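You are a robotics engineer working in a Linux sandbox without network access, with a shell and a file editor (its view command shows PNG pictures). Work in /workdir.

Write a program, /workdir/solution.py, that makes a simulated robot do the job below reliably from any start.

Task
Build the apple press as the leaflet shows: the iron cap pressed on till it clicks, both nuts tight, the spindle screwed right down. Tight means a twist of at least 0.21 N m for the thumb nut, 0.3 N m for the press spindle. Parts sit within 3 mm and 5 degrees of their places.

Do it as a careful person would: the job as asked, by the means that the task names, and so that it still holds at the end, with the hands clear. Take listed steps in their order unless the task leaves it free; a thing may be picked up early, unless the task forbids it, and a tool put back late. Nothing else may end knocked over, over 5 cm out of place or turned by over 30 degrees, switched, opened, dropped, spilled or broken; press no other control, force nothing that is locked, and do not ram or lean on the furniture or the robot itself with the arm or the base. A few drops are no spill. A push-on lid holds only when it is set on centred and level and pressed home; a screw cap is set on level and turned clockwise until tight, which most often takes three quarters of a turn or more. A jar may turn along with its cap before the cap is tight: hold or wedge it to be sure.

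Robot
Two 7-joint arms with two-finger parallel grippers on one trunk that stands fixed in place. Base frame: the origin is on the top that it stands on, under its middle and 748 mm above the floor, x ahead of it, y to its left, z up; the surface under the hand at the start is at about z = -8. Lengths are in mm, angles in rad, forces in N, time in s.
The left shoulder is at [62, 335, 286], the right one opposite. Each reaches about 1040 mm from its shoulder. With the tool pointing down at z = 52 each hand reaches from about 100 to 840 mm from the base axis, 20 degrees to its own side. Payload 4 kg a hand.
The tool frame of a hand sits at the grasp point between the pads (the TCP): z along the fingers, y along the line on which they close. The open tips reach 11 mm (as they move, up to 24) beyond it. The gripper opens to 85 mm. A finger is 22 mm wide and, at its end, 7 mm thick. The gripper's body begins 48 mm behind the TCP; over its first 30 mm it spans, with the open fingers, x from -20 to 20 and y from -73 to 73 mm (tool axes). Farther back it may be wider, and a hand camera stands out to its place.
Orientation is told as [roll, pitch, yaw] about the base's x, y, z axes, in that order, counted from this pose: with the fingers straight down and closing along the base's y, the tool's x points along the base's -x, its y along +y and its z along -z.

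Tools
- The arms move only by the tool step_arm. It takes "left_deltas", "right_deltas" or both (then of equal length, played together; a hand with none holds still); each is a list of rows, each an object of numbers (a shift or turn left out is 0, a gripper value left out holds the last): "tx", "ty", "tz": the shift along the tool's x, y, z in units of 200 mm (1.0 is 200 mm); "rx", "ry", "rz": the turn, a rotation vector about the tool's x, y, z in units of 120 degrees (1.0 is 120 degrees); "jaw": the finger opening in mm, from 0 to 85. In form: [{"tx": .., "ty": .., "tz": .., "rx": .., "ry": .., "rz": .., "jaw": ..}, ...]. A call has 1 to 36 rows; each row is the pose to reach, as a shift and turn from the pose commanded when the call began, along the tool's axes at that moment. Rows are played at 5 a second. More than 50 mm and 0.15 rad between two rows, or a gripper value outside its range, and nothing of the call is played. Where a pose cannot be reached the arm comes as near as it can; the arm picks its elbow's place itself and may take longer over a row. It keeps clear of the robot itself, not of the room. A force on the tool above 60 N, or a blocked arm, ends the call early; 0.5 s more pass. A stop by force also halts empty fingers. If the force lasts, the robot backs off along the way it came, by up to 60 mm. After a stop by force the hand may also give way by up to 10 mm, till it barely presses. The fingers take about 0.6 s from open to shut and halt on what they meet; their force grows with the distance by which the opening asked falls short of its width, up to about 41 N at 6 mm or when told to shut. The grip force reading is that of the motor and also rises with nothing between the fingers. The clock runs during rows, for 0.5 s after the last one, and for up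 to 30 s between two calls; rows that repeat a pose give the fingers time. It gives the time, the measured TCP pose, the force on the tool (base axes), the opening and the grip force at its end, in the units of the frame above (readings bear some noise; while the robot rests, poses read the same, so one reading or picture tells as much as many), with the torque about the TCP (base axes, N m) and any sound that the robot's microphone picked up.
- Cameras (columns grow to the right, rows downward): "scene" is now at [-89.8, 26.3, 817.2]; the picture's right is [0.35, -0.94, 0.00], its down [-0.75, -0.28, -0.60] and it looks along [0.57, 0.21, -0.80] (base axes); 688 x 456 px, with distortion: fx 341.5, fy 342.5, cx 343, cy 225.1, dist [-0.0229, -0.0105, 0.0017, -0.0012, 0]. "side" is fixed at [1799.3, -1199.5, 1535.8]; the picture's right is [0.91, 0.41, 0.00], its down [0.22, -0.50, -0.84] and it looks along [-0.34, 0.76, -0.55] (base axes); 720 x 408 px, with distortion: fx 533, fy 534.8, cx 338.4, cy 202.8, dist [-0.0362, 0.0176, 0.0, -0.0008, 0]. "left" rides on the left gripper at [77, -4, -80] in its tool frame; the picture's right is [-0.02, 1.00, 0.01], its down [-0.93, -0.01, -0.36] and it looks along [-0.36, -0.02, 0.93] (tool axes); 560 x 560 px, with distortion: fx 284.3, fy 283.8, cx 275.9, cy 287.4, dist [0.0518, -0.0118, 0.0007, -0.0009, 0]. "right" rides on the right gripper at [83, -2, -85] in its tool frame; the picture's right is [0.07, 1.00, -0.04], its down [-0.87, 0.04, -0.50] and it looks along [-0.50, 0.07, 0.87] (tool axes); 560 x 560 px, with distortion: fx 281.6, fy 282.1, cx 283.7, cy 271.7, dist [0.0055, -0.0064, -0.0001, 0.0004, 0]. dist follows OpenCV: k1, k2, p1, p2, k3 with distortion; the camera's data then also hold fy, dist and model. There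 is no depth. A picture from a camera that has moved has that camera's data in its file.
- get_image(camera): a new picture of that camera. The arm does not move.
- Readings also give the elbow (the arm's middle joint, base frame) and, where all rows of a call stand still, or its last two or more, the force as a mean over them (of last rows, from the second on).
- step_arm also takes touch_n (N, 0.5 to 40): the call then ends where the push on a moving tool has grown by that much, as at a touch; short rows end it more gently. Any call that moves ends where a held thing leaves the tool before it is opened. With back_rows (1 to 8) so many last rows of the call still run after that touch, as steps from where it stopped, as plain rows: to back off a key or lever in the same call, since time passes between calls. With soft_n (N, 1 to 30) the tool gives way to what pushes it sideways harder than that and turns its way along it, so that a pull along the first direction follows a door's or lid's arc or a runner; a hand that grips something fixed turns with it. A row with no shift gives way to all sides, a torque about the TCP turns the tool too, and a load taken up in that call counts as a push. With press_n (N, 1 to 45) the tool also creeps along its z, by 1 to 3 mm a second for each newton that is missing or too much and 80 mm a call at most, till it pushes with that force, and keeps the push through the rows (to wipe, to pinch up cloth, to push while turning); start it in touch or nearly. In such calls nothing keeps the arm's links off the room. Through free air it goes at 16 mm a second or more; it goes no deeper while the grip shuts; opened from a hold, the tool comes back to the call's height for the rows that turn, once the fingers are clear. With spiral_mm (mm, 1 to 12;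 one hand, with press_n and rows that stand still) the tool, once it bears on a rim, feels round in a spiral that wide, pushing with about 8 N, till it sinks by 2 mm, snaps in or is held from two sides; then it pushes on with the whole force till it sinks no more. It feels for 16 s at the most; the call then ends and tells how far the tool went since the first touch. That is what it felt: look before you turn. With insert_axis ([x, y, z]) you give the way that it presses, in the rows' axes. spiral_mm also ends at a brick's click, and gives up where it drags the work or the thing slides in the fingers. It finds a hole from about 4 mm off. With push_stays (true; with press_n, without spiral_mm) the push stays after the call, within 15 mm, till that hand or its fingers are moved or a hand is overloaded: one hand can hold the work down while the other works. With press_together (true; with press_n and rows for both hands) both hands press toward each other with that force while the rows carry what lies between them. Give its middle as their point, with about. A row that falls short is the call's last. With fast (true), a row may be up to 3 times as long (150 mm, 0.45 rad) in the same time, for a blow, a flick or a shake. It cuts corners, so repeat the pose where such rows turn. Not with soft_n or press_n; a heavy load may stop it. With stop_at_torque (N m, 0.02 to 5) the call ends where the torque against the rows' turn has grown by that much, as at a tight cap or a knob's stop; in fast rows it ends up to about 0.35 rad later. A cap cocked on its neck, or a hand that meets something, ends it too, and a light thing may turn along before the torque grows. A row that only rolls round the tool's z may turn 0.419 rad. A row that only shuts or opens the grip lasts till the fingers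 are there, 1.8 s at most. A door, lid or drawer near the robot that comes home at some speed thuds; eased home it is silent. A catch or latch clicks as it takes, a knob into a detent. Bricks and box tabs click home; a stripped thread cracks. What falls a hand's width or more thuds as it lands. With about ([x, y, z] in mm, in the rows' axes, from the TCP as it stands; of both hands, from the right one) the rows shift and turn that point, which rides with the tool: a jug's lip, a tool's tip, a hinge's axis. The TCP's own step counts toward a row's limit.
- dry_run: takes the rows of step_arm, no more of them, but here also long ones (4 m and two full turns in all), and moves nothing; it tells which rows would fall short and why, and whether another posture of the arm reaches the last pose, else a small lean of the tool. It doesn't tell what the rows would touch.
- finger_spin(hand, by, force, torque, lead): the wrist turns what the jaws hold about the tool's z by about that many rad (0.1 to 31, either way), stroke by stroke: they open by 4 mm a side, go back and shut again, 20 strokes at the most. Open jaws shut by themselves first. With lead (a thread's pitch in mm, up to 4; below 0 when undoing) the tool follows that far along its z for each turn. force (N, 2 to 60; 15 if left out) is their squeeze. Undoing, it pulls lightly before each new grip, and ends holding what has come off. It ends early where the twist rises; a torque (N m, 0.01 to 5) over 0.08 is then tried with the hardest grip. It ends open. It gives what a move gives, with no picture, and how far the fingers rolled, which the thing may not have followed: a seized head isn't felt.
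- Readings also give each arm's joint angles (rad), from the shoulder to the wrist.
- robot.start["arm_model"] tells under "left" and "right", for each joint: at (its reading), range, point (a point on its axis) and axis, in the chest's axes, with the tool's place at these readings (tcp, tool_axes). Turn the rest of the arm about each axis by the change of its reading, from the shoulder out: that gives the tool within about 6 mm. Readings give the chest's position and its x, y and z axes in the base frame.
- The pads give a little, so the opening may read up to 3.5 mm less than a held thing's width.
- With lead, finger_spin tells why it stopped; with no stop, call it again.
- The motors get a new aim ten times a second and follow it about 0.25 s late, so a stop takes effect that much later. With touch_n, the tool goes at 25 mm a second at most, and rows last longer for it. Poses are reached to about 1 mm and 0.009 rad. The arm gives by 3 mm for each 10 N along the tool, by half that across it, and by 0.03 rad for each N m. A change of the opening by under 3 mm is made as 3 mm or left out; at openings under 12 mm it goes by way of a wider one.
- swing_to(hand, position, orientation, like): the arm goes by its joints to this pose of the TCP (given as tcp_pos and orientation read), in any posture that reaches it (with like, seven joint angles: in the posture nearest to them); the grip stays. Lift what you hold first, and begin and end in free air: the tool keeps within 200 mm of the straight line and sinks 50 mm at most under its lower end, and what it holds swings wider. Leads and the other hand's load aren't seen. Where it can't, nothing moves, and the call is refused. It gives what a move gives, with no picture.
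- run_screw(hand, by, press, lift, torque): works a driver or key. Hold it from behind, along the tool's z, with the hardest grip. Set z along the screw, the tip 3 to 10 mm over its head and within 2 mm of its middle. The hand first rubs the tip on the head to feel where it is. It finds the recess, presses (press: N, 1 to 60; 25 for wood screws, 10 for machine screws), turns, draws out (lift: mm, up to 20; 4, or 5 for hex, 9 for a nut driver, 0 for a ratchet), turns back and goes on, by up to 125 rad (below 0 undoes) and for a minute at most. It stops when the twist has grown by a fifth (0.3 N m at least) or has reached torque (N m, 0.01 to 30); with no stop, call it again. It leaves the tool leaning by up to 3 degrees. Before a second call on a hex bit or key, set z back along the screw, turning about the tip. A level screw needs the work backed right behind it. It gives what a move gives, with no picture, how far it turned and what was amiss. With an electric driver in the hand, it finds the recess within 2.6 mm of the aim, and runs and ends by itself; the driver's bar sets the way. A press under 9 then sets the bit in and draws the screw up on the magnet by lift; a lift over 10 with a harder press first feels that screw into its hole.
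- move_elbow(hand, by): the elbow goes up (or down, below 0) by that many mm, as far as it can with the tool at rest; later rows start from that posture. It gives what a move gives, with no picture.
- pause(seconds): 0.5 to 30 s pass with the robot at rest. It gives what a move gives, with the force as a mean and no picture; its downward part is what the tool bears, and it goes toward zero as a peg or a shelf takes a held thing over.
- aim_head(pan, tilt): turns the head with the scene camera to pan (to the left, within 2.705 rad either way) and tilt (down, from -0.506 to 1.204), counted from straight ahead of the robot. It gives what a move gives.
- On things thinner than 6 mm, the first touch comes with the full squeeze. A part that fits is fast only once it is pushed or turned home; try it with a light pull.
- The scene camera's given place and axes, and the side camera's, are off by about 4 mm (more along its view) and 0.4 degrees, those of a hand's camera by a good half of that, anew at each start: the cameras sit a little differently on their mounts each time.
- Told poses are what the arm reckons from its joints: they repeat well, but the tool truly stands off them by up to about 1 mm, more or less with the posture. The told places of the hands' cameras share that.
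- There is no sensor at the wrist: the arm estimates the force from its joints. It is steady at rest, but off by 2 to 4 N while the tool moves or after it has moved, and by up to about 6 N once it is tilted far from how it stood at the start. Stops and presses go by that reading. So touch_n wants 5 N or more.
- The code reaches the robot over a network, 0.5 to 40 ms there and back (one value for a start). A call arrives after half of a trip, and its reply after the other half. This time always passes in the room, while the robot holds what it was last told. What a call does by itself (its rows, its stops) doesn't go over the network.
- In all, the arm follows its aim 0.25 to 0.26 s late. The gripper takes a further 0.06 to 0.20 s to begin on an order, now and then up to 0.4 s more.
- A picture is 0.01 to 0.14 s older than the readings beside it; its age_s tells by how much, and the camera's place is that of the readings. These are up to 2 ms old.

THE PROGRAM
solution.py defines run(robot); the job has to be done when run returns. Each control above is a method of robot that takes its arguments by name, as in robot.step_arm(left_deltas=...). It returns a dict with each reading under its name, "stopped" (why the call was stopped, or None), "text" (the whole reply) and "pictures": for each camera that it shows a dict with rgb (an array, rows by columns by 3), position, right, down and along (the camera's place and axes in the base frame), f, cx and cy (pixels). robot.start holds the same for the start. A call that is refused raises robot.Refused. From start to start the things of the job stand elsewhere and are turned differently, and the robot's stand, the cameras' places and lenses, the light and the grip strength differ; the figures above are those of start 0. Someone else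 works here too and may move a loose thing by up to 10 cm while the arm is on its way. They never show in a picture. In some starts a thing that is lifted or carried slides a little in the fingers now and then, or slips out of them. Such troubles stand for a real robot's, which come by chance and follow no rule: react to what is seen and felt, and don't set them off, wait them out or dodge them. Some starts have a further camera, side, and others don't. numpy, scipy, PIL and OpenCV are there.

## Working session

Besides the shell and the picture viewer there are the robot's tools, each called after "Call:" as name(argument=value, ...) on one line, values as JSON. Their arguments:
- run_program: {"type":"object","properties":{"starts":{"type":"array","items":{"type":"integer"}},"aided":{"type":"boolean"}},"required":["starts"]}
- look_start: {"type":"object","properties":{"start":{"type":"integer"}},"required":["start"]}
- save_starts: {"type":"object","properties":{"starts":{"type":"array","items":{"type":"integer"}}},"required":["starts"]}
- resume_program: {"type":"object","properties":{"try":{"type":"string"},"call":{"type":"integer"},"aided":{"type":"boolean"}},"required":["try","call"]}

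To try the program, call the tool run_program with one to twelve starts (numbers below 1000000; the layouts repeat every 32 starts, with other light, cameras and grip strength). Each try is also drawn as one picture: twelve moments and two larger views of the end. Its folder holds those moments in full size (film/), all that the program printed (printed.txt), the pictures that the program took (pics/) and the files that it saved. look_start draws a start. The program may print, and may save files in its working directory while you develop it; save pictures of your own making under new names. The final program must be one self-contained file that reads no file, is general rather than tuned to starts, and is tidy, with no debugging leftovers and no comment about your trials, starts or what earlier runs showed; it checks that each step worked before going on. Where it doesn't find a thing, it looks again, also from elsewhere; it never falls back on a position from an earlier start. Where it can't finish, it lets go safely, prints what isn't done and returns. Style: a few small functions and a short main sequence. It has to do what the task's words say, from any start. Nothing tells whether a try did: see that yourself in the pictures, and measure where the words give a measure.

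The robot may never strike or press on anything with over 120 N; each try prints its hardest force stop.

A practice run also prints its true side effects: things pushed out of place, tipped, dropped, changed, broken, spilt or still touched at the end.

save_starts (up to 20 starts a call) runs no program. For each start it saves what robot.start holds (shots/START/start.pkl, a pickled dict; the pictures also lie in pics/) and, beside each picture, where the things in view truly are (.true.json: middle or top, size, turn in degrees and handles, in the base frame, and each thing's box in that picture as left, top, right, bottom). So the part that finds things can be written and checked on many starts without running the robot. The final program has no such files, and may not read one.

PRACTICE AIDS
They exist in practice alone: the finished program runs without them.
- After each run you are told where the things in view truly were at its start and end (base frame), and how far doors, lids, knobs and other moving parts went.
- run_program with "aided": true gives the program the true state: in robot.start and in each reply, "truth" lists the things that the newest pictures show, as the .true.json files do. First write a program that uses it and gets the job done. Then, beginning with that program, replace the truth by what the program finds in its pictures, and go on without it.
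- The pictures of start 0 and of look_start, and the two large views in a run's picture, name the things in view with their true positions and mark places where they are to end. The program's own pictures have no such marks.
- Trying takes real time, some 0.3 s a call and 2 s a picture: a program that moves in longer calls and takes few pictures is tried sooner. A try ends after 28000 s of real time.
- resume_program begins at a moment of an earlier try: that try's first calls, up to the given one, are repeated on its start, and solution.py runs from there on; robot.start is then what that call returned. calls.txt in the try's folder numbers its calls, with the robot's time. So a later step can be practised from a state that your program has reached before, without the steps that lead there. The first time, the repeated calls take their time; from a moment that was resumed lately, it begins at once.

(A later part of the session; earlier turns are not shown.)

Call:
run_program(starts=[136,100,106,121,101,109,96,118])

```text
start 136: the program ran to its end; ended at 2706 s after 1180 calls; force stops 0; side effects: none; picture: runs/036_start136/film.png
truly, at the start (base frame, mm): oak stave middle [615.0, -122.0, 60.0], turned -83.0 degrees; oak stave middle [599.0, -86.0, 60.0], turned -94.0 degrees; oak stave middle [603.0, -41.0, 60.0], turned -99.0 degrees; oak stave middle [588.0, 4.0, 60.0], turned -84.0 degrees; oak stave middle [610.0, 48.0, 60.0], turned -94.0 degrees; oak stave middle [511.0, -120.0, 60.0], turned -92.0 degrees; oak stave middle [497.0, -78.0, 60.0], turned -94.0 degrees; oak stave middle [501.0, -33.0, 60.0], turned 88.0 degrees; oak stave middle [488.0, 16.0, 60.0], turned -93.0 degrees; oak stave middle [508.0, 56.0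, 60.0], turned -99.0 degrees; drain ring middle [715.0, 511.0, 9.0], turned -83.0 degrees; spout sieve middle [708.0, 321.0, 26.0], turned -104.0 degrees; basket hoop middle [464.0, 457.0, 13.0], turned 125.0 degrees; wooden plunger middle [529.0, 608.0, 61.0], turned 81.0 degrees; cross beam middle [692.0, -73.0, 15.0], turned -107.0 degrees; iron cap middle [695.0, 593.0, 12.0], turned -143.0 degrees
truly, at the end (base frame, mm): oak stave middle [612.0, 215.0, 87.0], turned -94.0 degrees; oak stave middle [604.0, 247.0, 87.0], turned -58.0 degrees; oak stave middle [579.0, 267.0, 87.0], turned 158.0 degrees; oak stave middle [547.0, 269.0, 87.0], turned 14.0 degrees; oak stave middle [519.0, 253.0, 87.0], turned -130.0 degrees; oak stave middle [599.0, 185.0, 87.0], turned -130.0 degrees; oak stave middle [572.0, 167.0, 87.0], turned 14.0 degrees; oak stave middle [539.0, 170.0, 87.0], turned 157.0 degrees; oak stave middle [515.0, 192.0, 87.0], turned -58.0 degrees; oak stave middle [507.0, 223.0, 87.0], turned 86.0 degrees; drain ring middle [560.0, 221.0, 36.0], turned -83.0 degrees; spout sieve middle [645.0, 212.0, 53.0], turned 85.0 degrees; basket hoop middle [388.0, 368.0, 7.0], turned 37.0 degrees; wooden plunger middle [530.0, 608.0, 61.0], turned 81.0 degrees; cross beam middle [692.0, -73.0, 15.0], turned -107.0 degrees; iron cap middle [695.0, 593.0, 12.0], turned -143.0 degrees
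                                                                                                                                                                                                                                                                                                                                                                                                                                                                                                                                                                                                                                                                                                                                                                                                                                                                                                                                                                                                                                                                                                                                                                                                                                                                                                                                                                                                                                                                                                 
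SUMMARY [(0, 1, "the fingers missed the sieve')", 403.4), (0, 2, "the fingers missed the sieve')", 533.1), (0, 3, "the fingers missed the sieve')", 664.9), (0, 4, "the fingers missed the sieve')", 830.3), (0, 5, "the fingers missed the sieve')", 1034.8), (0, 6, "the fingers missed the sieve')", 1175.2), (0, 7, "the fingers missed the sieve')", 1297.6), (12, 1, 'the hoop cannot be gripped where it lies', 2004.0), (12, 2, 'the hoop cannot be gripped where it lies', 2084.7), (12, 3, 'the hoop cannot be gripped where it lies', 2219.0), (12, 4, 'the hoop cannot be gripped where it lies', 2301.0), (12, 5, 'the hoop cannot be gripped where it lies', 2377.7), (12, 6, 'the hoop cannot be gripped where it lies', 2460.5), (12, 7, 'the hoop cannot be gripped where it lies', 2585.0), (12, 8, 'the hoop cannot be gripped where it lies', 2670.0)] [('sieve', 'flip failed', 'the fingers missed the sieve'), (1297.6, 'stopped in row 1 (left hand): the held thing left '), ('hoop', 'flip failed', 'the hoop is not where it seemed to be')] cpu 2197 real 8519 MB 396

start 100: the program ran to its end; ended at 2248 s after 1013 calls; force stops 0; side effects: none; picture: runs/036_start100/film.png
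truly, at the start (base frame, mm): oak stave middle [557.0, -236.0, 66.0], turned -93.0 degrees; oak stave middle [534.0, -185.0, 66.0], turned 93.0 degrees; oak stave middle [542.0, -133.0, 66.0], turned -85.0 degrees; oak stave middle [579.0, -94.0, 66.0], turned -93.0 degrees; oak stave middle [543.0, -67.0, 66.0], turned -95.0 degrees; oak stave middle [430.0, -219.0, 66.0], turned -111.0 degrees; oak stave middle [440.0, -178.0, 66.0], turned -83.0 degrees; oak stave middle [459.0, -143.0, 66.0], turned -93.0 degrees; oak stave middle [461.0, -98.0, 66.0], turned -93.0 degrees; oak stave middle [444.0, -57.0, 66.0], turned -103.0 degrees; drain ring middle [614.0, 323.0, 15.0], turned -56.0 degrees; spout sieve middle [655.0, 212.0, 32.0], turned -96.0 degrees; basket hoop middle [474.0, 305.0, 19.0], turned -167.0 degrees; wooden plunger middle [449.0, 533.0, 62.0], turned -23.0 degrees; cross beam middle [679.0, -194.0, 21.0], turned -69.0 degrees; iron cap middle [710.0, 383.0, 18.0], turned 77.0 degrees
truly, at the end (base frame, mm): oak stave middle [561.0, 107.0, 94.0], turned -92.0 degrees; oak stave middle [523.0, 59.0, 94.0], turned -165.0 degrees; oak stave middle [491.0, 61.0, 94.0], turned 159.0 degrees; oak stave middle [495.0, 160.0, 94.0], turned -165.0 degrees; oak stave middle [468.0, 143.0, 94.0], turned 51.0 degrees; oak stave middle [549.0, 78.0, 94.0], turned -129.0 degrees; oak stave middle [553.0, 139.0, 94.0], turned -57.0 degrees; oak stave middle [527.0, 159.0, 94.0], turned 159.0 degrees; oak stave middle [467.0, 82.0, 94.0], turned -57.0 degrees; oak stave middle [457.0, 112.0, 94.0], turned 87.0 degrees; drain ring middle [510.0, 111.0, 42.0], turned -56.0 degrees; spout sieve middle [595.0, 105.0, 59.0], turned -93.0 degrees; basket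 hoop middle [509.0, 110.0, 144.0], turned 122.0 degrees; wooden plunger middle [510.0, 110.0, 103.0], turned -41.0 degrees; cross beam middle [510.0, 111.0, 190.0], turned -93.0 degrees; iron cap middle [510.0, 110.0, 158.0], turned 87.0 degrees
                                                                                                                                                                                                                                                                                                                                                                                                                                                                                                                                                                                                                                                                                                                                                                                                                                                                                                                                                                                                                                                                                                                                                                                                                                                                                                                                                                                                                                                                                                                                                                                                                                                                                                                                                                                                                                                                                                                                                                                                                                                                                                                                         
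SUMMARY [(15, 1, "the beam does not show in the fingers')", 1366.7), (15, 2, "the press is no longer where it was')", 1494.0), (15, 3, "the press is no longer where it was')", 1610.3), (17, 1, "the nut is not where it seemed to be')", 2004.0)] [('sieve', 'left at', -0.0), ('hoop', 'flip failed', 'the hoop is not where it seemed to be'), ('cap', 'left at', -1.0), (1339.6, 'heard: snap'), ('nut', 'left at', -1.0)] cpu 1700 real 7845 MB 545

start 106: the program ran to its end; ended at 2509 s after 1061 calls; force stops 0; side effects: none; picture: runs/036_start106/film.png
truly, at the start (base frame, mm): oak stave middle [538.0, -121.0, 64.0], turned -91.0 degrees; oak stave middle [556.0, -80.0, 64.0], turned -92.0 degrees; oak stave middle [557.0, -35.0, 64.0], turned -92.0 degrees; oak stave middle [558.0, 11.0, 64.0], turned -89.0 degrees; oak stave middle [577.0, 73.0, 64.0], turned -79.0 degrees; oak stave middle [450.0, -123.0, 64.0], turned -92.0 degrees; oak stave middle [451.0, -77.0, 64.0], turned -91.0 degrees; oak stave middle [453.0, -32.0, 64.0], turned -92.0 degrees; oak stave middle [454.0, 14.0, 64.0], turned -92.0 degrees; oak stave middle [455.0, 60.0, 64.0], turned 92.0 degrees; drain ring middle [613.0, 442.0, 11.0], turned 58.0 degrees; spout sieve middle [676.0, 312.0, 29.0], turned -97.0 degrees; basket hoop middle [397.0, 448.0, 15.0], turned 4.0 degrees; wooden plunger middle [358.0, 594.0, 62.0], turned 115.0 degrees; cross beam middle [659.0, -124.0, 18.0], turned -145.0 degrees; iron cap middle [696.0, 438.0, 14.0], turned 35.0 degrees
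truly, at the end (base frame, mm): oak stave middle [543.0, 196.0, 92.0], turned 51.0 degrees; oak stave middle [544.0, 258.0, 92.0], turned -56.0 degrees; oak stave middle [518.0, 277.0, 92.0], turned 160.0 degrees; oak stave middle [486.0, 278.0, 92.0], turned -164.0 degrees; oak stave middle [447.0, 230.0, 92.0], turned 90.0 degrees; oak stave middle [554.0, 227.0, 92.0], turned -92.0 degrees; oak stave middle [515.0, 177.0, 92.0], turned 16.0 degrees; oak stave middle [483.0, 179.0, 92.0], turned -20.0 degrees; oak stave middle [456.0, 198.0, 92.0], turned -56.0 degrees; oak stave middle [459.0, 260.0, 92.0], turned -128.0 degrees; drain ring middle [501.0, 229.0, 39.0], turned 148.0 degrees; spout sieve middle [588.0, 225.0, 56.0], turned 88.0 degrees; basket hoop middle [501.0, 229.0, 143.0], turned -127.0 degrees; wooden plunger middle [501.0, 229.0, 102.0], turned 173.0 degrees; cross beam middle [499.0, 227.0, 191.0], turned -92.0 degrees; iron cap middle [501.0, 229.0, 157.0], turned -14.0 degrees
                                                                                                                                                                                                                                                                                                                                                                                                                                                                                                                                                                                                                                                                                                                                                                                                                                                                                                                                                                                                                                                                                                                                                                                                                                                                                                                                                                                                                                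                                                                                                                                                                                                                                                                                                                                                                                                                                                                                                                                                                                                                                                                        
SUMMARY [(0, 1, "the fingers missed the sieve')", 365.3), (14, 1, "the arm did not get there')", 1687.5), (17, 1, "the nut is not where it seemed to be')", 2108.8), (17, 2, "the nut slipped out of the fingers')", 2247.6)] [('sieve', 'flip failed', 'the fingers missed the sieve'), ('hoop', 'left at', -1.0), ('cap', 'left at', -1.0), (1778.8, 'heard: snap'), ('nut', 'left at', -1.0), (2247.6, 'stopped in row 7 (left hand): the held thing left ')] cpu 1607 real 8197 MB 561

start 121: the program ran to its end; ended at 2708 s after 1270 calls; force stops 0; side effects: none; picture: runs/036_start121/film.png
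truly, at the start (base frame, mm): oak stave middle [543.0, -120.0, 64.0], turned -104.0 degrees; oak stave middle [568.0, -81.0, 64.0], turned 88.0 degrees; oak stave middle [548.0, -42.0, 64.0], turned -83.0 degrees; oak stave middle [569.0, 6.0, 64.0], turned -90.0 degrees; oak stave middle [569.0, 50.0, 64.0], turned -90.0 degrees; oak stave middle [449.0, -136.0, 64.0], turned -102.0 degrees; oak stave middle [469.0, -81.0, 64.0], turned -90.0 degrees; oak stave middle [469.0, -37.0, 64.0], turned -90.0 degrees; oak stave middle [469.0, 7.0, 64.0], turned -90.0 degrees; oak stave middle [448.0, 45.0, 64.0], turned -101.0 degrees; drain ring middle [659.0, 484.0, 14.0], turned -136.0 degrees; spout sieve middle [661.0, 320.0, 30.0], turned -90.0 degrees; basket hoop middle [398.0, 458.0, 18.0], turned 66.0 degrees; wooden plunger middle [398.0, 582.0, 65.0], turned 44.0 degrees; cross beam middle [700.0, -121.0, 20.0], turned 128.0 degrees; iron cap middle [673.0, 574.0, 17.0], turned -89.0 degrees
truly, at the end (base frame, mm): oak stave middle [553.0, 175.0, 91.0], turned 52.0 degrees; oak stave middle [556.0, 236.0, 91.0], turned -57.0 degrees; oak stave middle [531.0, 255.0, 91.0], turned 159.0 degrees; oak stave middle [500.0, 257.0, 91.0], turned -165.0 degrees; oak stave middle [461.0, 210.0, 91.0], turned -93.0 degrees; oak stave middle [564.0, 205.0, 91.0], turned 87.0 degrees; oak stave middle [526.0, 158.0, 91.0], turned 13.0 degrees; oak stave middle [494.0, 160.0, 91.0], turned -21.0 degrees; oak stave middle [470.0, 180.0, 91.0], turned -57.0 degrees; oak stave middle [473.0, 240.0, 91.0], turned 50.0 degrees; drain ring middle [513.0, 206.0, 40.0], turned -139.0 degrees; spout sieve middle [596.0, 203.0, 57.0], turned -94.0 degrees; basket hoop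 middle [513.0, 208.0, 140.0], turned 51.0 degrees; wooden plunger middle [513.0, 206.0, 100.0], turned -48.0 degrees; cross beam middle [513.0, 208.0, 185.0], turned -93.0 degrees; iron cap middle [513.0, 206.0, 153.0], turned 31.0 degrees
                                                                                                                                                                                                                                                                                                                                                                                                                                                                                                                                                                                                                                                                                                                                                                                                                                                                                                                                                                                                                                                                                                                                                                                                                                                                                                                                                                                                                                                                                                                                                                                                                                                                                    
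SUMMARY [(0, 1, "the sieve is not where it seemed to be')", 302.6), (0, 2, 'the fingers met something beside the sie', 450.8), (0, 3, "the fingers missed the sieve')", 624.7), (0, 4, "the sieve slipped out of the fingers')", 748.6), (0, 5, "the fingers missed the sieve')", 835.8), (0, 6, "the sieve is not where it seemed to be')", 957.6), (0, 7, "the sieve slipped out of the fingers')", 1078.2), (12, 1, "the hoop is not where it seemed to be')", 1903.0), (18, 1, "the press is no longer where it was')", 2519.0)] [('sieve', 'left at', -0.0), (748.6, 'stopped in row 7 (left hand): the held thing left '), (1078.2, 'stopped in row 9 (left hand): the held thing left '), ('hoop', 'flip failed', 'the hoop is not where it seemed to be'), ('cap', 'left at', 1.0), (2149.1, 'heard: snap'), ('nut', 'flip failed', 'the nut is not where it seemed to be')] cpu 1834 real 8469 MB 571

start 101: the program ran to its end; ended at 2040 s after 872 calls; force stops 0; side effects: none; picture: runs/036_start101/film.png
truly, at the start (base frame, mm): oak stave middle [732.0, -265.0, 58.0], turned -56.0 degrees; oak stave middle [720.0, -222.0, 58.0], turned -50.0 degrees; oak stave middle [692.0, -189.0, 58.0], turned -50.0 degrees; oak stave middle [664.0, -156.0, 58.0], turned -50.0 degrees; oak stave middle [621.0, -142.0, 58.0], turned -43.0 degrees; oak stave middle [684.0, -291.0, 58.0], turned -37.0 degrees; oak stave middle [640.0, -306.0, 58.0], turned 134.0 degrees; oak stave middle [597.0, -263.0, 58.0], turned -65.0 degrees; oak stave middle [572.0, -227.0, 58.0], turned -55.0 degrees; oak stave middle [562.0, -187.0, 58.0], turned -50.0 degrees; drain ring middle [419.0, 205.0, 9.0], turned 20.0 degrees; spout sieve middle [523.0, 113.0, 25.0], turned -63.0 degrees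; basket hoop middle [287.0, 81.0, 12.0], turned -94.0 degrees; wooden plunger middle [181.0, 216.0, 56.0], turned -20.0 degrees; cross beam middle [820.0, -222.0, 15.0], turned 121.0 degrees; iron cap middle [439.0, 281.0, 11.0], turned -81.0 degrees
truly, at the end (base frame, mm): oak stave middle [538.0, -37.0, 84.0], turned 94.0 degrees; oak stave middle [526.0, -9.0, 84.0], turned 130.0 degrees; oak stave middle [468.0, 5.0, 84.0], turned 22.0 degrees; oak stave middle [445.0, -15.0, 84.0], turned -122.0 degrees; oak stave middle [439.0, -45.0, 84.0], turned 94.0 degrees; oak stave middle [499.0, 8.0, 84.0], turned -14.0 degrees; oak stave middle [530.0, -68.0, 84.0], turned -122.0 degrees; oak stave middle [506.0, -88.0, 84.0], turned -158.0 degrees; oak stave middle [475.0, -90.0, 84.0], turned 166.0 degrees; oak stave middle [450.0, -73.0, 84.0], turned -50.0 degrees; drain ring middle [487.0, -40.0, 35.0], turned -125.0 degrees; spout sieve middle [550.0, 11.0, 51.0], turned -50.0 degrees; basket hoop middle [488.0, -41.0, 133.0], turned 96.0 degrees; wooden plunger middle [488.0, -42.0, 94.0], turned -18.0 degrees; cross beam middle [487.0, -41.0, 177.0], turned 131.0 degrees; iron cap middle [488.0, -42.0, 146.0], turned -8.0 degrees
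                                                                                                                                                                                                                                                                                                                                                                                                                                                                                                                                                                                                                                                                                                                                                                                                                                                                                                                                                                                                                                                                                                                                                                                                                                                                                                                                                                                                                                                                                                                                                                                                                                                                                                                                                                                                                                                                                                                                                                              
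SUMMARY [(8, 1, "the stave slipped out of the fingers')", 497.2), (15, 1, "the beam does not show in the fingers')", 1175.8), (15, 2, 'the beam cannot be gripped where it lies', 1298.6), (17, 1, "the nut slipped out of the fingers')", 1693.5)] [('sieve', 'flip failed', 'the fingers missed the sieve'), (497.2, 'stopped in row 10 (right hand): the held thing lef'), ('hoop', 'flip failed', 'it found no way there; nothing moved'), ('cap', 'left at', 1.0), (1145.5, 'heard: snap'), ('nut', 'left at', -1.0), (1693.5, 'stopped in row 5 (left hand): the held thing left ')] cpu 1807 real 7734 MB 632

start 109: the program ran to its end; ended at 1339 s after 646 calls; force stops 0; side effects: none; picture: runs/036_start109/film.png
truly, at the start (base frame, mm): oak stave middle [277.0, -197.0, 62.0], turned -148.0 degrees; oak stave middle [321.0, -188.0, 62.0], turned 40.0 degrees; oak stave middle [353.0, -158.0, 62.0], turned 43.0 degrees; oak stave middle [385.0, -128.0, 62.0], turned -137.0 degrees; oak stave middle [410.0, -83.0, 62.0], turned -136.0 degrees; oak stave middle [204.0, -133.0, 62.0], turned -150.0 degrees; oak stave middle [252.0, -115.0, 62.0], turned -137.0 degrees; oak stave middle [284.0, -85.0, 62.0], turned -134.0 degrees; oak stave middle [303.0, -31.0, 62.0], turned -119.0 degrees; oak stave middle [348.0, -25.0, 62.0], turned 46.0 degrees; drain ring middle [704.0, 135.0, 11.0], turned 7.0 degrees; spout sieve middle [683.0, 45.0, 28.0], turned -146.0 degrees; basket hoop middle [607.0, 216.0, 15.0], turned -118.0 degrees; wooden plunger middle [658.0, 431.0, 58.0], turned 145.0 degrees; cross beam middle [336.0, -259.0, 18.0], turned 44.0 degrees; iron cap middle [853.0, 211.0, 14.0], turned 169.0 degrees
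truly, at the end (base frame, mm): oak stave middle [500.0, 7.0, 89.0], turned -173.0 degrees; oak stave middle [545.0, 49.0, 89.0], turned -101.0 degrees; oak stave middle [540.0, 81.0, 89.0], turned 115.0 degrees; oak stave middle [518.0, 104.0, 89.0], turned 151.0 degrees; oak stave middle [458.0, 96.0, 89.0], turned 43.0 degrees; oak stave middle [529.0, 21.0, 89.0], turned 43.0 degrees; oak stave middle [468.0, 14.0, 89.0], turned -29.0 degrees; oak stave middle [447.0, 37.0, 89.0], turned 115.0 degrees; oak stave middle [443.0, 68.0, 89.0], turned -101.0 degrees; oak stave middle [487.0, 110.0, 89.0], turned 7.0 degrees; drain ring middle [495.0, 59.0, 38.0], turned -12.0 degrees; spout sieve middle [551.0, -3.0, 55.0], turned -137.0 degrees; basket hoop middle [490.0, 296.0, 10.0], turned -129.0 degrees; wooden plunger middle [658.0, 432.0, 58.0], turned 145.0 degrees; cross beam middle [336.0, -259.0, 18.0], turned 44.0 degrees; iron cap middle [853.0, 211.0, 14.0], turned 169.0 degrees
                                                                                                                                                                                                                                                                                                                                                                                                                                                                                                                                                                                                                                                                                                                                                                                                                                                                                                                                                                                                                                                                                                                                                                                                                                                                                                                                                                                                                                             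                                                                                                                                                                                                                                                                                                                                                                                                                                                                                  
SUMMARY [(12, 1, 'the hoop cannot be gripped where it lies', 668.2), (12, 2, 'the hoop cannot be gripped where it lies', 752.5), (12, 3, 'the hoop cannot be gripped where it lies', 836.6), (12, 4, 'the hoop cannot be gripped where it lies', 915.5), (12, 5, 'the hoop cannot be gripped where it lies', 1002.2), (12, 6, 'the hoop cannot be gripped where it lies', 1130.1), (12, 7, 'the hoop cannot be gripped where it lies', 1217.0), (12, 8, 'the hoop cannot be gripped where it lies', 1299.6)] [('sieve', 'flip failed', 'the fingers missed the sieve'), ('hoop', 'flip failed', 'the hoop is not where it seemed to be')] cpu 3115 real 8403 MB 503

start 96: the program ran to its end; ended at 1529 s after 705 calls; force stops 0; side effects: none; picture: runs/036_start96/film.png
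truly, at the start (base frame, mm): oak stave middle [570.0, -75.0, 59.0], turned 94.0 degrees; oak stave middle [566.0, -31.0, 59.0], turned -85.0 degrees; oak stave middle [562.0, 14.0, 59.0], turned -85.0 degrees; oak stave middle [558.0, 58.0, 59.0], turned -85.0 degrees; oak stave middle [531.0, 115.0, 59.0], turned 94.0 degrees; oak stave middle [469.0, -84.0, 59.0], turned -85.0 degrees; oak stave middle [443.0, -47.0, 59.0], turned 92.0 degrees; oak stave middle [460.0, 4.0, 59.0], turned -87.0 degrees; oak stave middle [456.0, 49.0, 59.0], turned -85.0 degrees; oak stave middle [452.0, 93.0, 59.0], turned -85.0 degrees; drain ring middle [574.0, 477.0, 8.0], turned -161.0 degrees; spout sieve middle [630.0, 398.0, 25.0], turned -84.0 degrees; basket hoop middle [420.0, 460.0, 12.0], turned 169.0 degrees; wooden plunger middle [318.0, 626.0, 60.0], turned 106.0 degrees; cross beam middle [621.0, -108.0, 14.0], turned -82.0 degrees; iron cap middle [609.0, 551.0, 11.0], turned -56.0 degrees
truly, at the end (base frame, mm): oak stave middle [527.0, 267.0, 86.0], turned -85.0 degrees; oak stave middle [496.0, 214.0, 86.0], turned 23.0 degrees; oak stave middle [486.0, 313.0, 86.0], turned 167.0 degrees; oak stave middle [454.0, 310.0, 86.0], turned 23.0 degrees; oak stave middle [423.0, 258.0, 86.0], turned -85.0 degrees; oak stave middle [520.0, 235.0, 86.0], turned 59.0 degrees; oak stave middle [514.0, 297.0, 86.0], turned 131.0 degrees; oak stave middle [463.0, 211.0, 86.0], turned -13.0 degrees; oak stave middle [436.0, 228.0, 86.0], turned -49.0 degrees; oak stave middle [430.0, 288.0, 86.0], turned 59.0 degrees; drain ring middle [476.0, 263.0, 35.0], turned -160.0 degrees; basket hoop middle [475.0, 262.0, 137.0], turned 105.0 degrees; wooden plunger middle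 [476.0, 262.0, 96.0], turned 124.0 degrees; cross beam middle [475.0, 262.0, 183.0], turned -85.0 degrees; iron cap middle [476.0, 262.0, 151.0], turned -122.0 degrees; thumb nut middle [484.0, 169.0, 201.0], turned 78.0 degrees
                                                                                                                                                                                                                                                                                                                                                                                                                                                                                                                                                                                                                                                                                                                                                                                                                                                                                                                                                                                                                                                                                                                                                                                                                                                                                                                                                                                                                                                                                                                                                                                                                                                                                                                                                                                                                                                                                                                                                                                                                                                                                                                                                                                                                                                          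         
SUMMARY [(14, 1, "the arm did not get there')", 1081.0)] [('sieve', 'flip failed', 'the fingers missed the sieve'), ('hoop', 'flip failed', 'the hoop is no longer where it was'), ('cap', 'left at', -1.0), (1186.9, 'heard: snap'), ('nut', 'flip failed', 'the nut is not where it seemed to be')] cpu 1311 real 6198 MB 569

start 118: the program ran to its end; ended at 1335 s after 609 calls; force stops 0; side effects: none; picture: runs/036_start118/film.png
truly, at the start (base frame, mm): oak stave middle [763.0, -202.0, 59.0], turned -45.0 degrees; oak stave middle [733.0, -130.0, 59.0], turned -45.0 degrees; oak stave middle [687.0, -143.0, 59.0], turned -57.0 degrees; oak stave middle [655.0, -100.0, 59.0], turned -42.0 degrees; oak stave middle [640.0, -59.0, 59.0], turned -43.0 degrees; oak stave middle [693.0, -248.0, 59.0], turned 139.0 degrees; oak stave middle [663.0, -218.0, 59.0], turned -48.0 degrees; oak stave middle [623.0, -206.0, 59.0], turned -64.0 degrees; oak stave middle [584.0, -166.0, 59.0], turned -42.0 degrees; oak stave middle [572.0, -128.0, 59.0], turned -45.0 degrees; drain ring middle [407.0, 265.0, 10.0], turned -110.0 degrees; spout sieve middle [512.0, 171.0, 27.0], turned -56.0 degrees; basket hoop middle [293.0, 122.0, 14.0], turned -88.0 degrees; wooden plunger middle [157.0, 241.0, 56.0], turned -30.0 degrees; cross beam middle [756.0, -54.0, 16.0], turned -42.0 degrees; iron cap middle [361.0, 322.0, 13.0], turned 46.0 degrees
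truly, at the end (base frame, mm): oak stave middle [521.0, 45.0, 85.0], turned 136.0 degrees; oak stave middle [530.0, -13.0, 85.0], turned -116.0 degrees; oak stave middle [508.0, -36.0, 85.0], turned 27.0 degrees; oak stave middle [440.0, 31.0, 85.0], turned 64.0 degrees; oak stave middle [436.0, 1.0, 85.0], turned -81.0 degrees; oak stave middle [535.0, 17.0, 85.0], turned 100.0 degrees; oak stave middle [492.0, 58.0, 85.0], turned 171.0 degrees; oak stave middle [462.0, 53.0, 85.0], turned 27.0 degrees; oak stave middle [478.0, -40.0, 85.0], turned 171.0 degrees; oak stave middle [450.0, -27.0, 85.0], turned -44.0 degrees; drain ring middle [485.0, 10.0, 36.0], turned -110.0 degrees; spout sieve middle [542.0, 67.0, 52.0], turned -44.0 degrees; basket hoop middle [486.0, 9.0, 133.0], turned 63.0 degrees; wooden plunger middle [485.0, 10.0, 95.0], turned 149.0 degrees; cross beam middle [484.0, 9.0, 177.0], turned -45.0 degrees; iron cap middle [485.0, 10.0, 146.0], turned 118.0 degrees
                                                                                                                                                                                                                                                                                                                                                                                                                                                                                                                                                                                                                                                                                                                                                                                                                                                                                                                                                                                                                                                                                                                                                                                                                                                                                                                                                                                                                                                 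                                                                                                                                                                                                                                                                                                                                                                                                                                                                                                                                                                                                                                                                                                                                                                                                                                                                                                     
SUMMARY [] [('sieve', 'flip failed', 'the fingers missed the sieve'), ('hoop', 'flip failed', 'the hoop is not where it seemed to be'), ('cap', 'left at', 1.0), (839.1, 'heard: snap'), ('nut', 'left at', -1.0)] cpu 1682 real 6400 MB 600
```

```bash
cd /workdir; awk '/== ring/{exit} /==|studied|shut|MISHAP|FAILED|pregrasp|found sieve| at /' runs/036_start136/printed.txt | sed 's/ f \[.*\] o / o /' | cut -c1-140 | head -50; echo; awk '/== ring/{exit} /==|studied|shut|MISHAP|FAILED|found sieve| down/' runs/036_start121/printed.txt | sed 's/ f \[.*\] o / o /' | cut -c1-140 | head -50
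```

```text
       found sieve 0.54 0.8 [707. 321.  25.] [-0. -0.  1.] next 0.19
== FLIP sieve left 0 0 9.8
       pregrasp [ 0.34  0.67 -0.   -0.12  0.01  0.23] (0.75, 87)
 155.4 at [-0.9  -0.62  0.11  0.18 -0.17  0.2 ] o 20.8 0.2 []
 156.6 shut 3.9 [ 0.1   0.28  0.41  0.18 -0.17  0.2 ] o 4.0 28.8 []
       studied [469. 311.  25.] [-0.  0.  1.] 0.45
== FLIP sieve left 60 30 9.2
       pregrasp [-0.41  0.52  0.02  0.06 -0.07 -0.07] (0.61, 69)
 206.6 at [ 0.11  0.66  0.33  0.19 -0.05 -0.12] o 49.1 0.1 []
 207.9 shut 32.1 [ 0.21  0.86  0.43  0.19 -0.05 -0.12] o 0.0 26.2 []
!! FLIP FAILED sieve the fingers missed the sieve
       found sieve 0.49 0.77 [453. 293.   6.] [0. 1. 0.] next 0
       studied [452. 293.   6.] [-0. -1. -0.] 0.51
== sieve left 0 90 4.9 False 16.0 [-95.  64.   2.]
       pregrasp [ 0.25  0.02  0.61  0.11 -0.39 -0.  ] (0.69, 68)
 344.4 at [-0.08 -0.59 -0.74 -0.04  0.15  0.19] o 49.1 0.0 []
 345.5 shut 32.1 [-0.18 -0.39 -0.44 -0.16 -0.04 -0.21] o 31.9 32.5 []
       studied [468. 311.   6.] [ 0.  1. -0.] 0.46
== sieve left 30 60 7.0 False 9.8 [128.  55.   0.]
       pregrasp [ 0.14 -0.17 -0.01 -0.12  0.07  0.  ] (0.78, 68)
 401.8 at [-0.08  0.96 -0.02 -0.08 -0.15  0.01] o 48.7 0.1 []
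 403.4 shut 32.1 [-0.18  0.26  0.08 -0.08 -0.15  0.01] o 0.0 26.3 []
!! MISHAP 0 1 Failed('the fingers missed the sieve') 403.4 []
       found sieve 0.49 0.56 [469. 307.   6.] [-0.  1.  0.] next 0
       studied [469. 307.   6.] [ 0.  1. -0.] 0.47
== sieve left 30 60 7.0 False 10.3 [-97.  85.   0.]
       pregrasp [ 0.05  0.02 -0.11 -0.   -0.18  0.  ] (0.59, 58)
 531.9 at [-0.23  0.32  0.31 -0.06 -0.11  0.25] o 49.1 0.1 []
 533.1 shut 32.1 [-0.13  0.32  0.41 -0.06 -0.11  0.25] o 0.0 26.4 []
!! MISHAP 0 2 Failed('the fingers missed the sieve') 533.1 []
       found sieve 0.61 0.8 [484. 298.   6.] [-0.  1.  0.] next 0.26
       studied [484. 298.   6.] [ 0.  1. -0.] 0.55
== sieve left 30 60 7.0 False 10.0 [128.  55.   0.]
       pregrasp [-0.2  -0.    0.01  0.04  0.42 -0.02] (0.72, 67)
 663.5 at [ 0.31 -0.06  0.25  0.03  0.11  0.24] o 49.1 0.0 []
 664.9 shut 32.1 [ 0.61  0.54 -0.25 -0.4  -0.12 -0.25] o 0.0 27.1 []
!! MISHAP 0 3 Failed('the fingers missed the sieve') 664.9 []
       found sieve 0.46 0.8 [482. 284.   6.] [ 0. -1.  0.] next 0
       studied [482. 284.   7.] [-0.    1.   -0.02] 0.39
== sieve left 1 90 7.9 False 19.7 [-57. 152.   2.]
       pregrasp [-0.8   0.02 -0.22  0.01 -0.3   0.01] (0.41, 70)
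 829.0 at [ 0.14 -0.37  0.19  0.13 -0.13  0.14] o 60.1 0.1 []
 830.3 shut 42.8 [ 2.74  1.03  4.09  0.26 -0.56  0.37] o 0.0 22.7 []
!! MISHAP 0 4 Failed('the fingers missed the sieve') 830.3 []
       found sieve 0.64 0.72 [477. 270.   6.] [ 0. -1.  0.] next 0.43
       studied [477. 270.   6.] [-0. -1.  0.] 0.6
== sieve left 0 90 7.9 False 20.8 [-57. 152.   2.]
       pregrasp [-1.06 -0.06  0.11  0.01  1.28 -0.03] (0.52, 70)
 972.3 at [-0.61  0.34 -0.21 -0.    0.03 -0.23] o 60.1 0.0 []
 973.7 shut 42.8 [ 0.19  0.24 -0.01 -0.    0.03 -0.23] o 42.8 32.4 []

       found sieve 0.5 0.8 [660. 318.  30.] [0. 0. 1.] next 0.23
== FLIP sieve left 0 0 8.8
 161.6 shut 3.8 [-0.01 -0.42 -0.46  0.06 -0.06 -0.06] o 3.7 20.8 []
       down [ 0.12 -0.1  -1.66  0.1  -0.01 -0.09] [-0.2  0.5  1.9]
       studied [650. 250.  30.] [0. 0. 1.] 0.42
== FLIP sieve left 75 15 8.3
 208.0 shut 31.2 [ 0.33  1.05  0.74 -0.01  0.08  0.11] o 31.3 24.9 []
       down [ 0.2   0.45 -0.32 -0.07  0.33  0.16] [-0.9  0.6  6.2]
       studied [650. 249.  11.] [-0. -1. -0.] 0.54
== sieve left 15 75 5.9 False 9.3 [142.  40.   0.]
 261.6 shut 31.2 [ 0.48  0.13 -0.11 -0.22 -0.22 -0.02] o 31.3 24.6 []
       down [-0.53  0.23  2.31  0.27 -0.18 -0.04] [ 1.1 -2.5  2.8]
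       studied [647. 246.  32.] [-0.07  0.15  0.99] 0.21
!! MISHAP 0 1 Failed('the sieve is not where it seemed to be') 302.6 []
       found sieve 0.49 0.8 [650. 225.  11.] [ 0.  1. -0.] next 0
       studied [650. 225.  11.] [ 0.  1. -0.] 0.56
== sieve left 0 90 5.2 False 16.7 [162.  47.   2.]
!! MISHAP 0 2 Failed('the fingers met something beside the sieve') 450.8 ["stopped in row 2 (left hand): the force on the tool changed by as
       studied [651. 225.  11.] [ 0.  1. -0.] 0.55
== sieve left 0 90 5.2 False 16.7 [162.  47.   2.]
 562.7 shut 31.2 [ 0.35 -0.12 -0.41  0.12 -0.06 -0.27] o 31.6 24.9 []
       down [-0.42  0.78 -1.06  0.23 -0.1  -0.06] [-0.8  0.5  3.4]
       studied [651. 249.  11.] [-0. -1. -0.] 0.6
== sieve left 15 75 5.9 False 9.6 [142.  40.   0.]
 624.7 shut 31.2 [ 0.61  0.19  2.08 -0.08  0.13 -0.17] o 0.0 15.1 []
!! MISHAP 0 3 Failed('the fingers missed the sieve') 624.7 []
       found sieve 0.49 0.54 [652. 251.  11.] [0. 1. 0.] next 0
       studied [652. 251.  11.] [ 0. -1. -0.] 0.6
== sieve left 15 75 5.9 False 10.0 [142.  40.   0.]
 747.0 shut 31.2 [ 0.14 -0.25  0.19  0.11 -0.11  0.03] o 30.9 24.1 []
!! MISHAP 0 4 Failed('the sieve slipped out of the fingers') 748.6 ['stopped in row 7 (left hand): the held thing left the tool; the command
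       studied [648. 249.  11.] [-0. -1. -0.] 0.6
== sieve left 30 60 7.0 False 11.1 [142.  40.   0.]
 835.8 shut 31.2 [ 2.42 -2.31  2.55 -0.68 -0.21 -0.02] o 5.1 23.1 []
!! MISHAP 0 5 Failed('the fingers missed the sieve') 835.8 []
       found sieve 0.79 0.33 [304.  23.  74.] [ 0.89 -0.43 -0.13] next 0.24
       studied [306.  24.  68.] [0.86 0.49 0.16] 0.2
!! MISHAP 0 6 Failed('the sieve is not where it seemed to be') 957.6 []
       found sieve 0.47 0.39 [648. 248.  11.] [0. 1. 0.] next 0.23
       studied [649. 249.  11.] [-0. -1. -0.] 0.62
== sieve left 15 75 5.9 False 14.0 [142.  40.   0.]
1073.6 shut 31.2 [ 0.09 -0.06  0.09  0.04 -0.05 -0.16] o 30.9 24.7 []
!! MISHAP 0 7 Failed('the sieve slipped out of the fingers') 1078.2 ['stopped in row 9 (left hand): the held thing left the tool; the comman
       found sieve 0.45 0.67 [729. 432.  -0.] [-0. -1. -0.] next 0
       studied [729. 432.   0.] [-0.  1. -0.] 0.57
== sieve left 0 90 4.9 False 20.7 [ -86. -198.    2.]
1223.0 shut 31.2 [-0.02  0.34  1.09 -0.14 -0.08 -0.32] o 31.3 24.9 []
       down [-1.11 -0.53  0.29  0.05  0.18 -0.02] [-0.2  1.   5.5]
       studied [407.  -4.  11.] [-0. -1.  0.] 0.33
== sieve left 15 75 5.9 False 9.4 [142.  40.   0.]
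```

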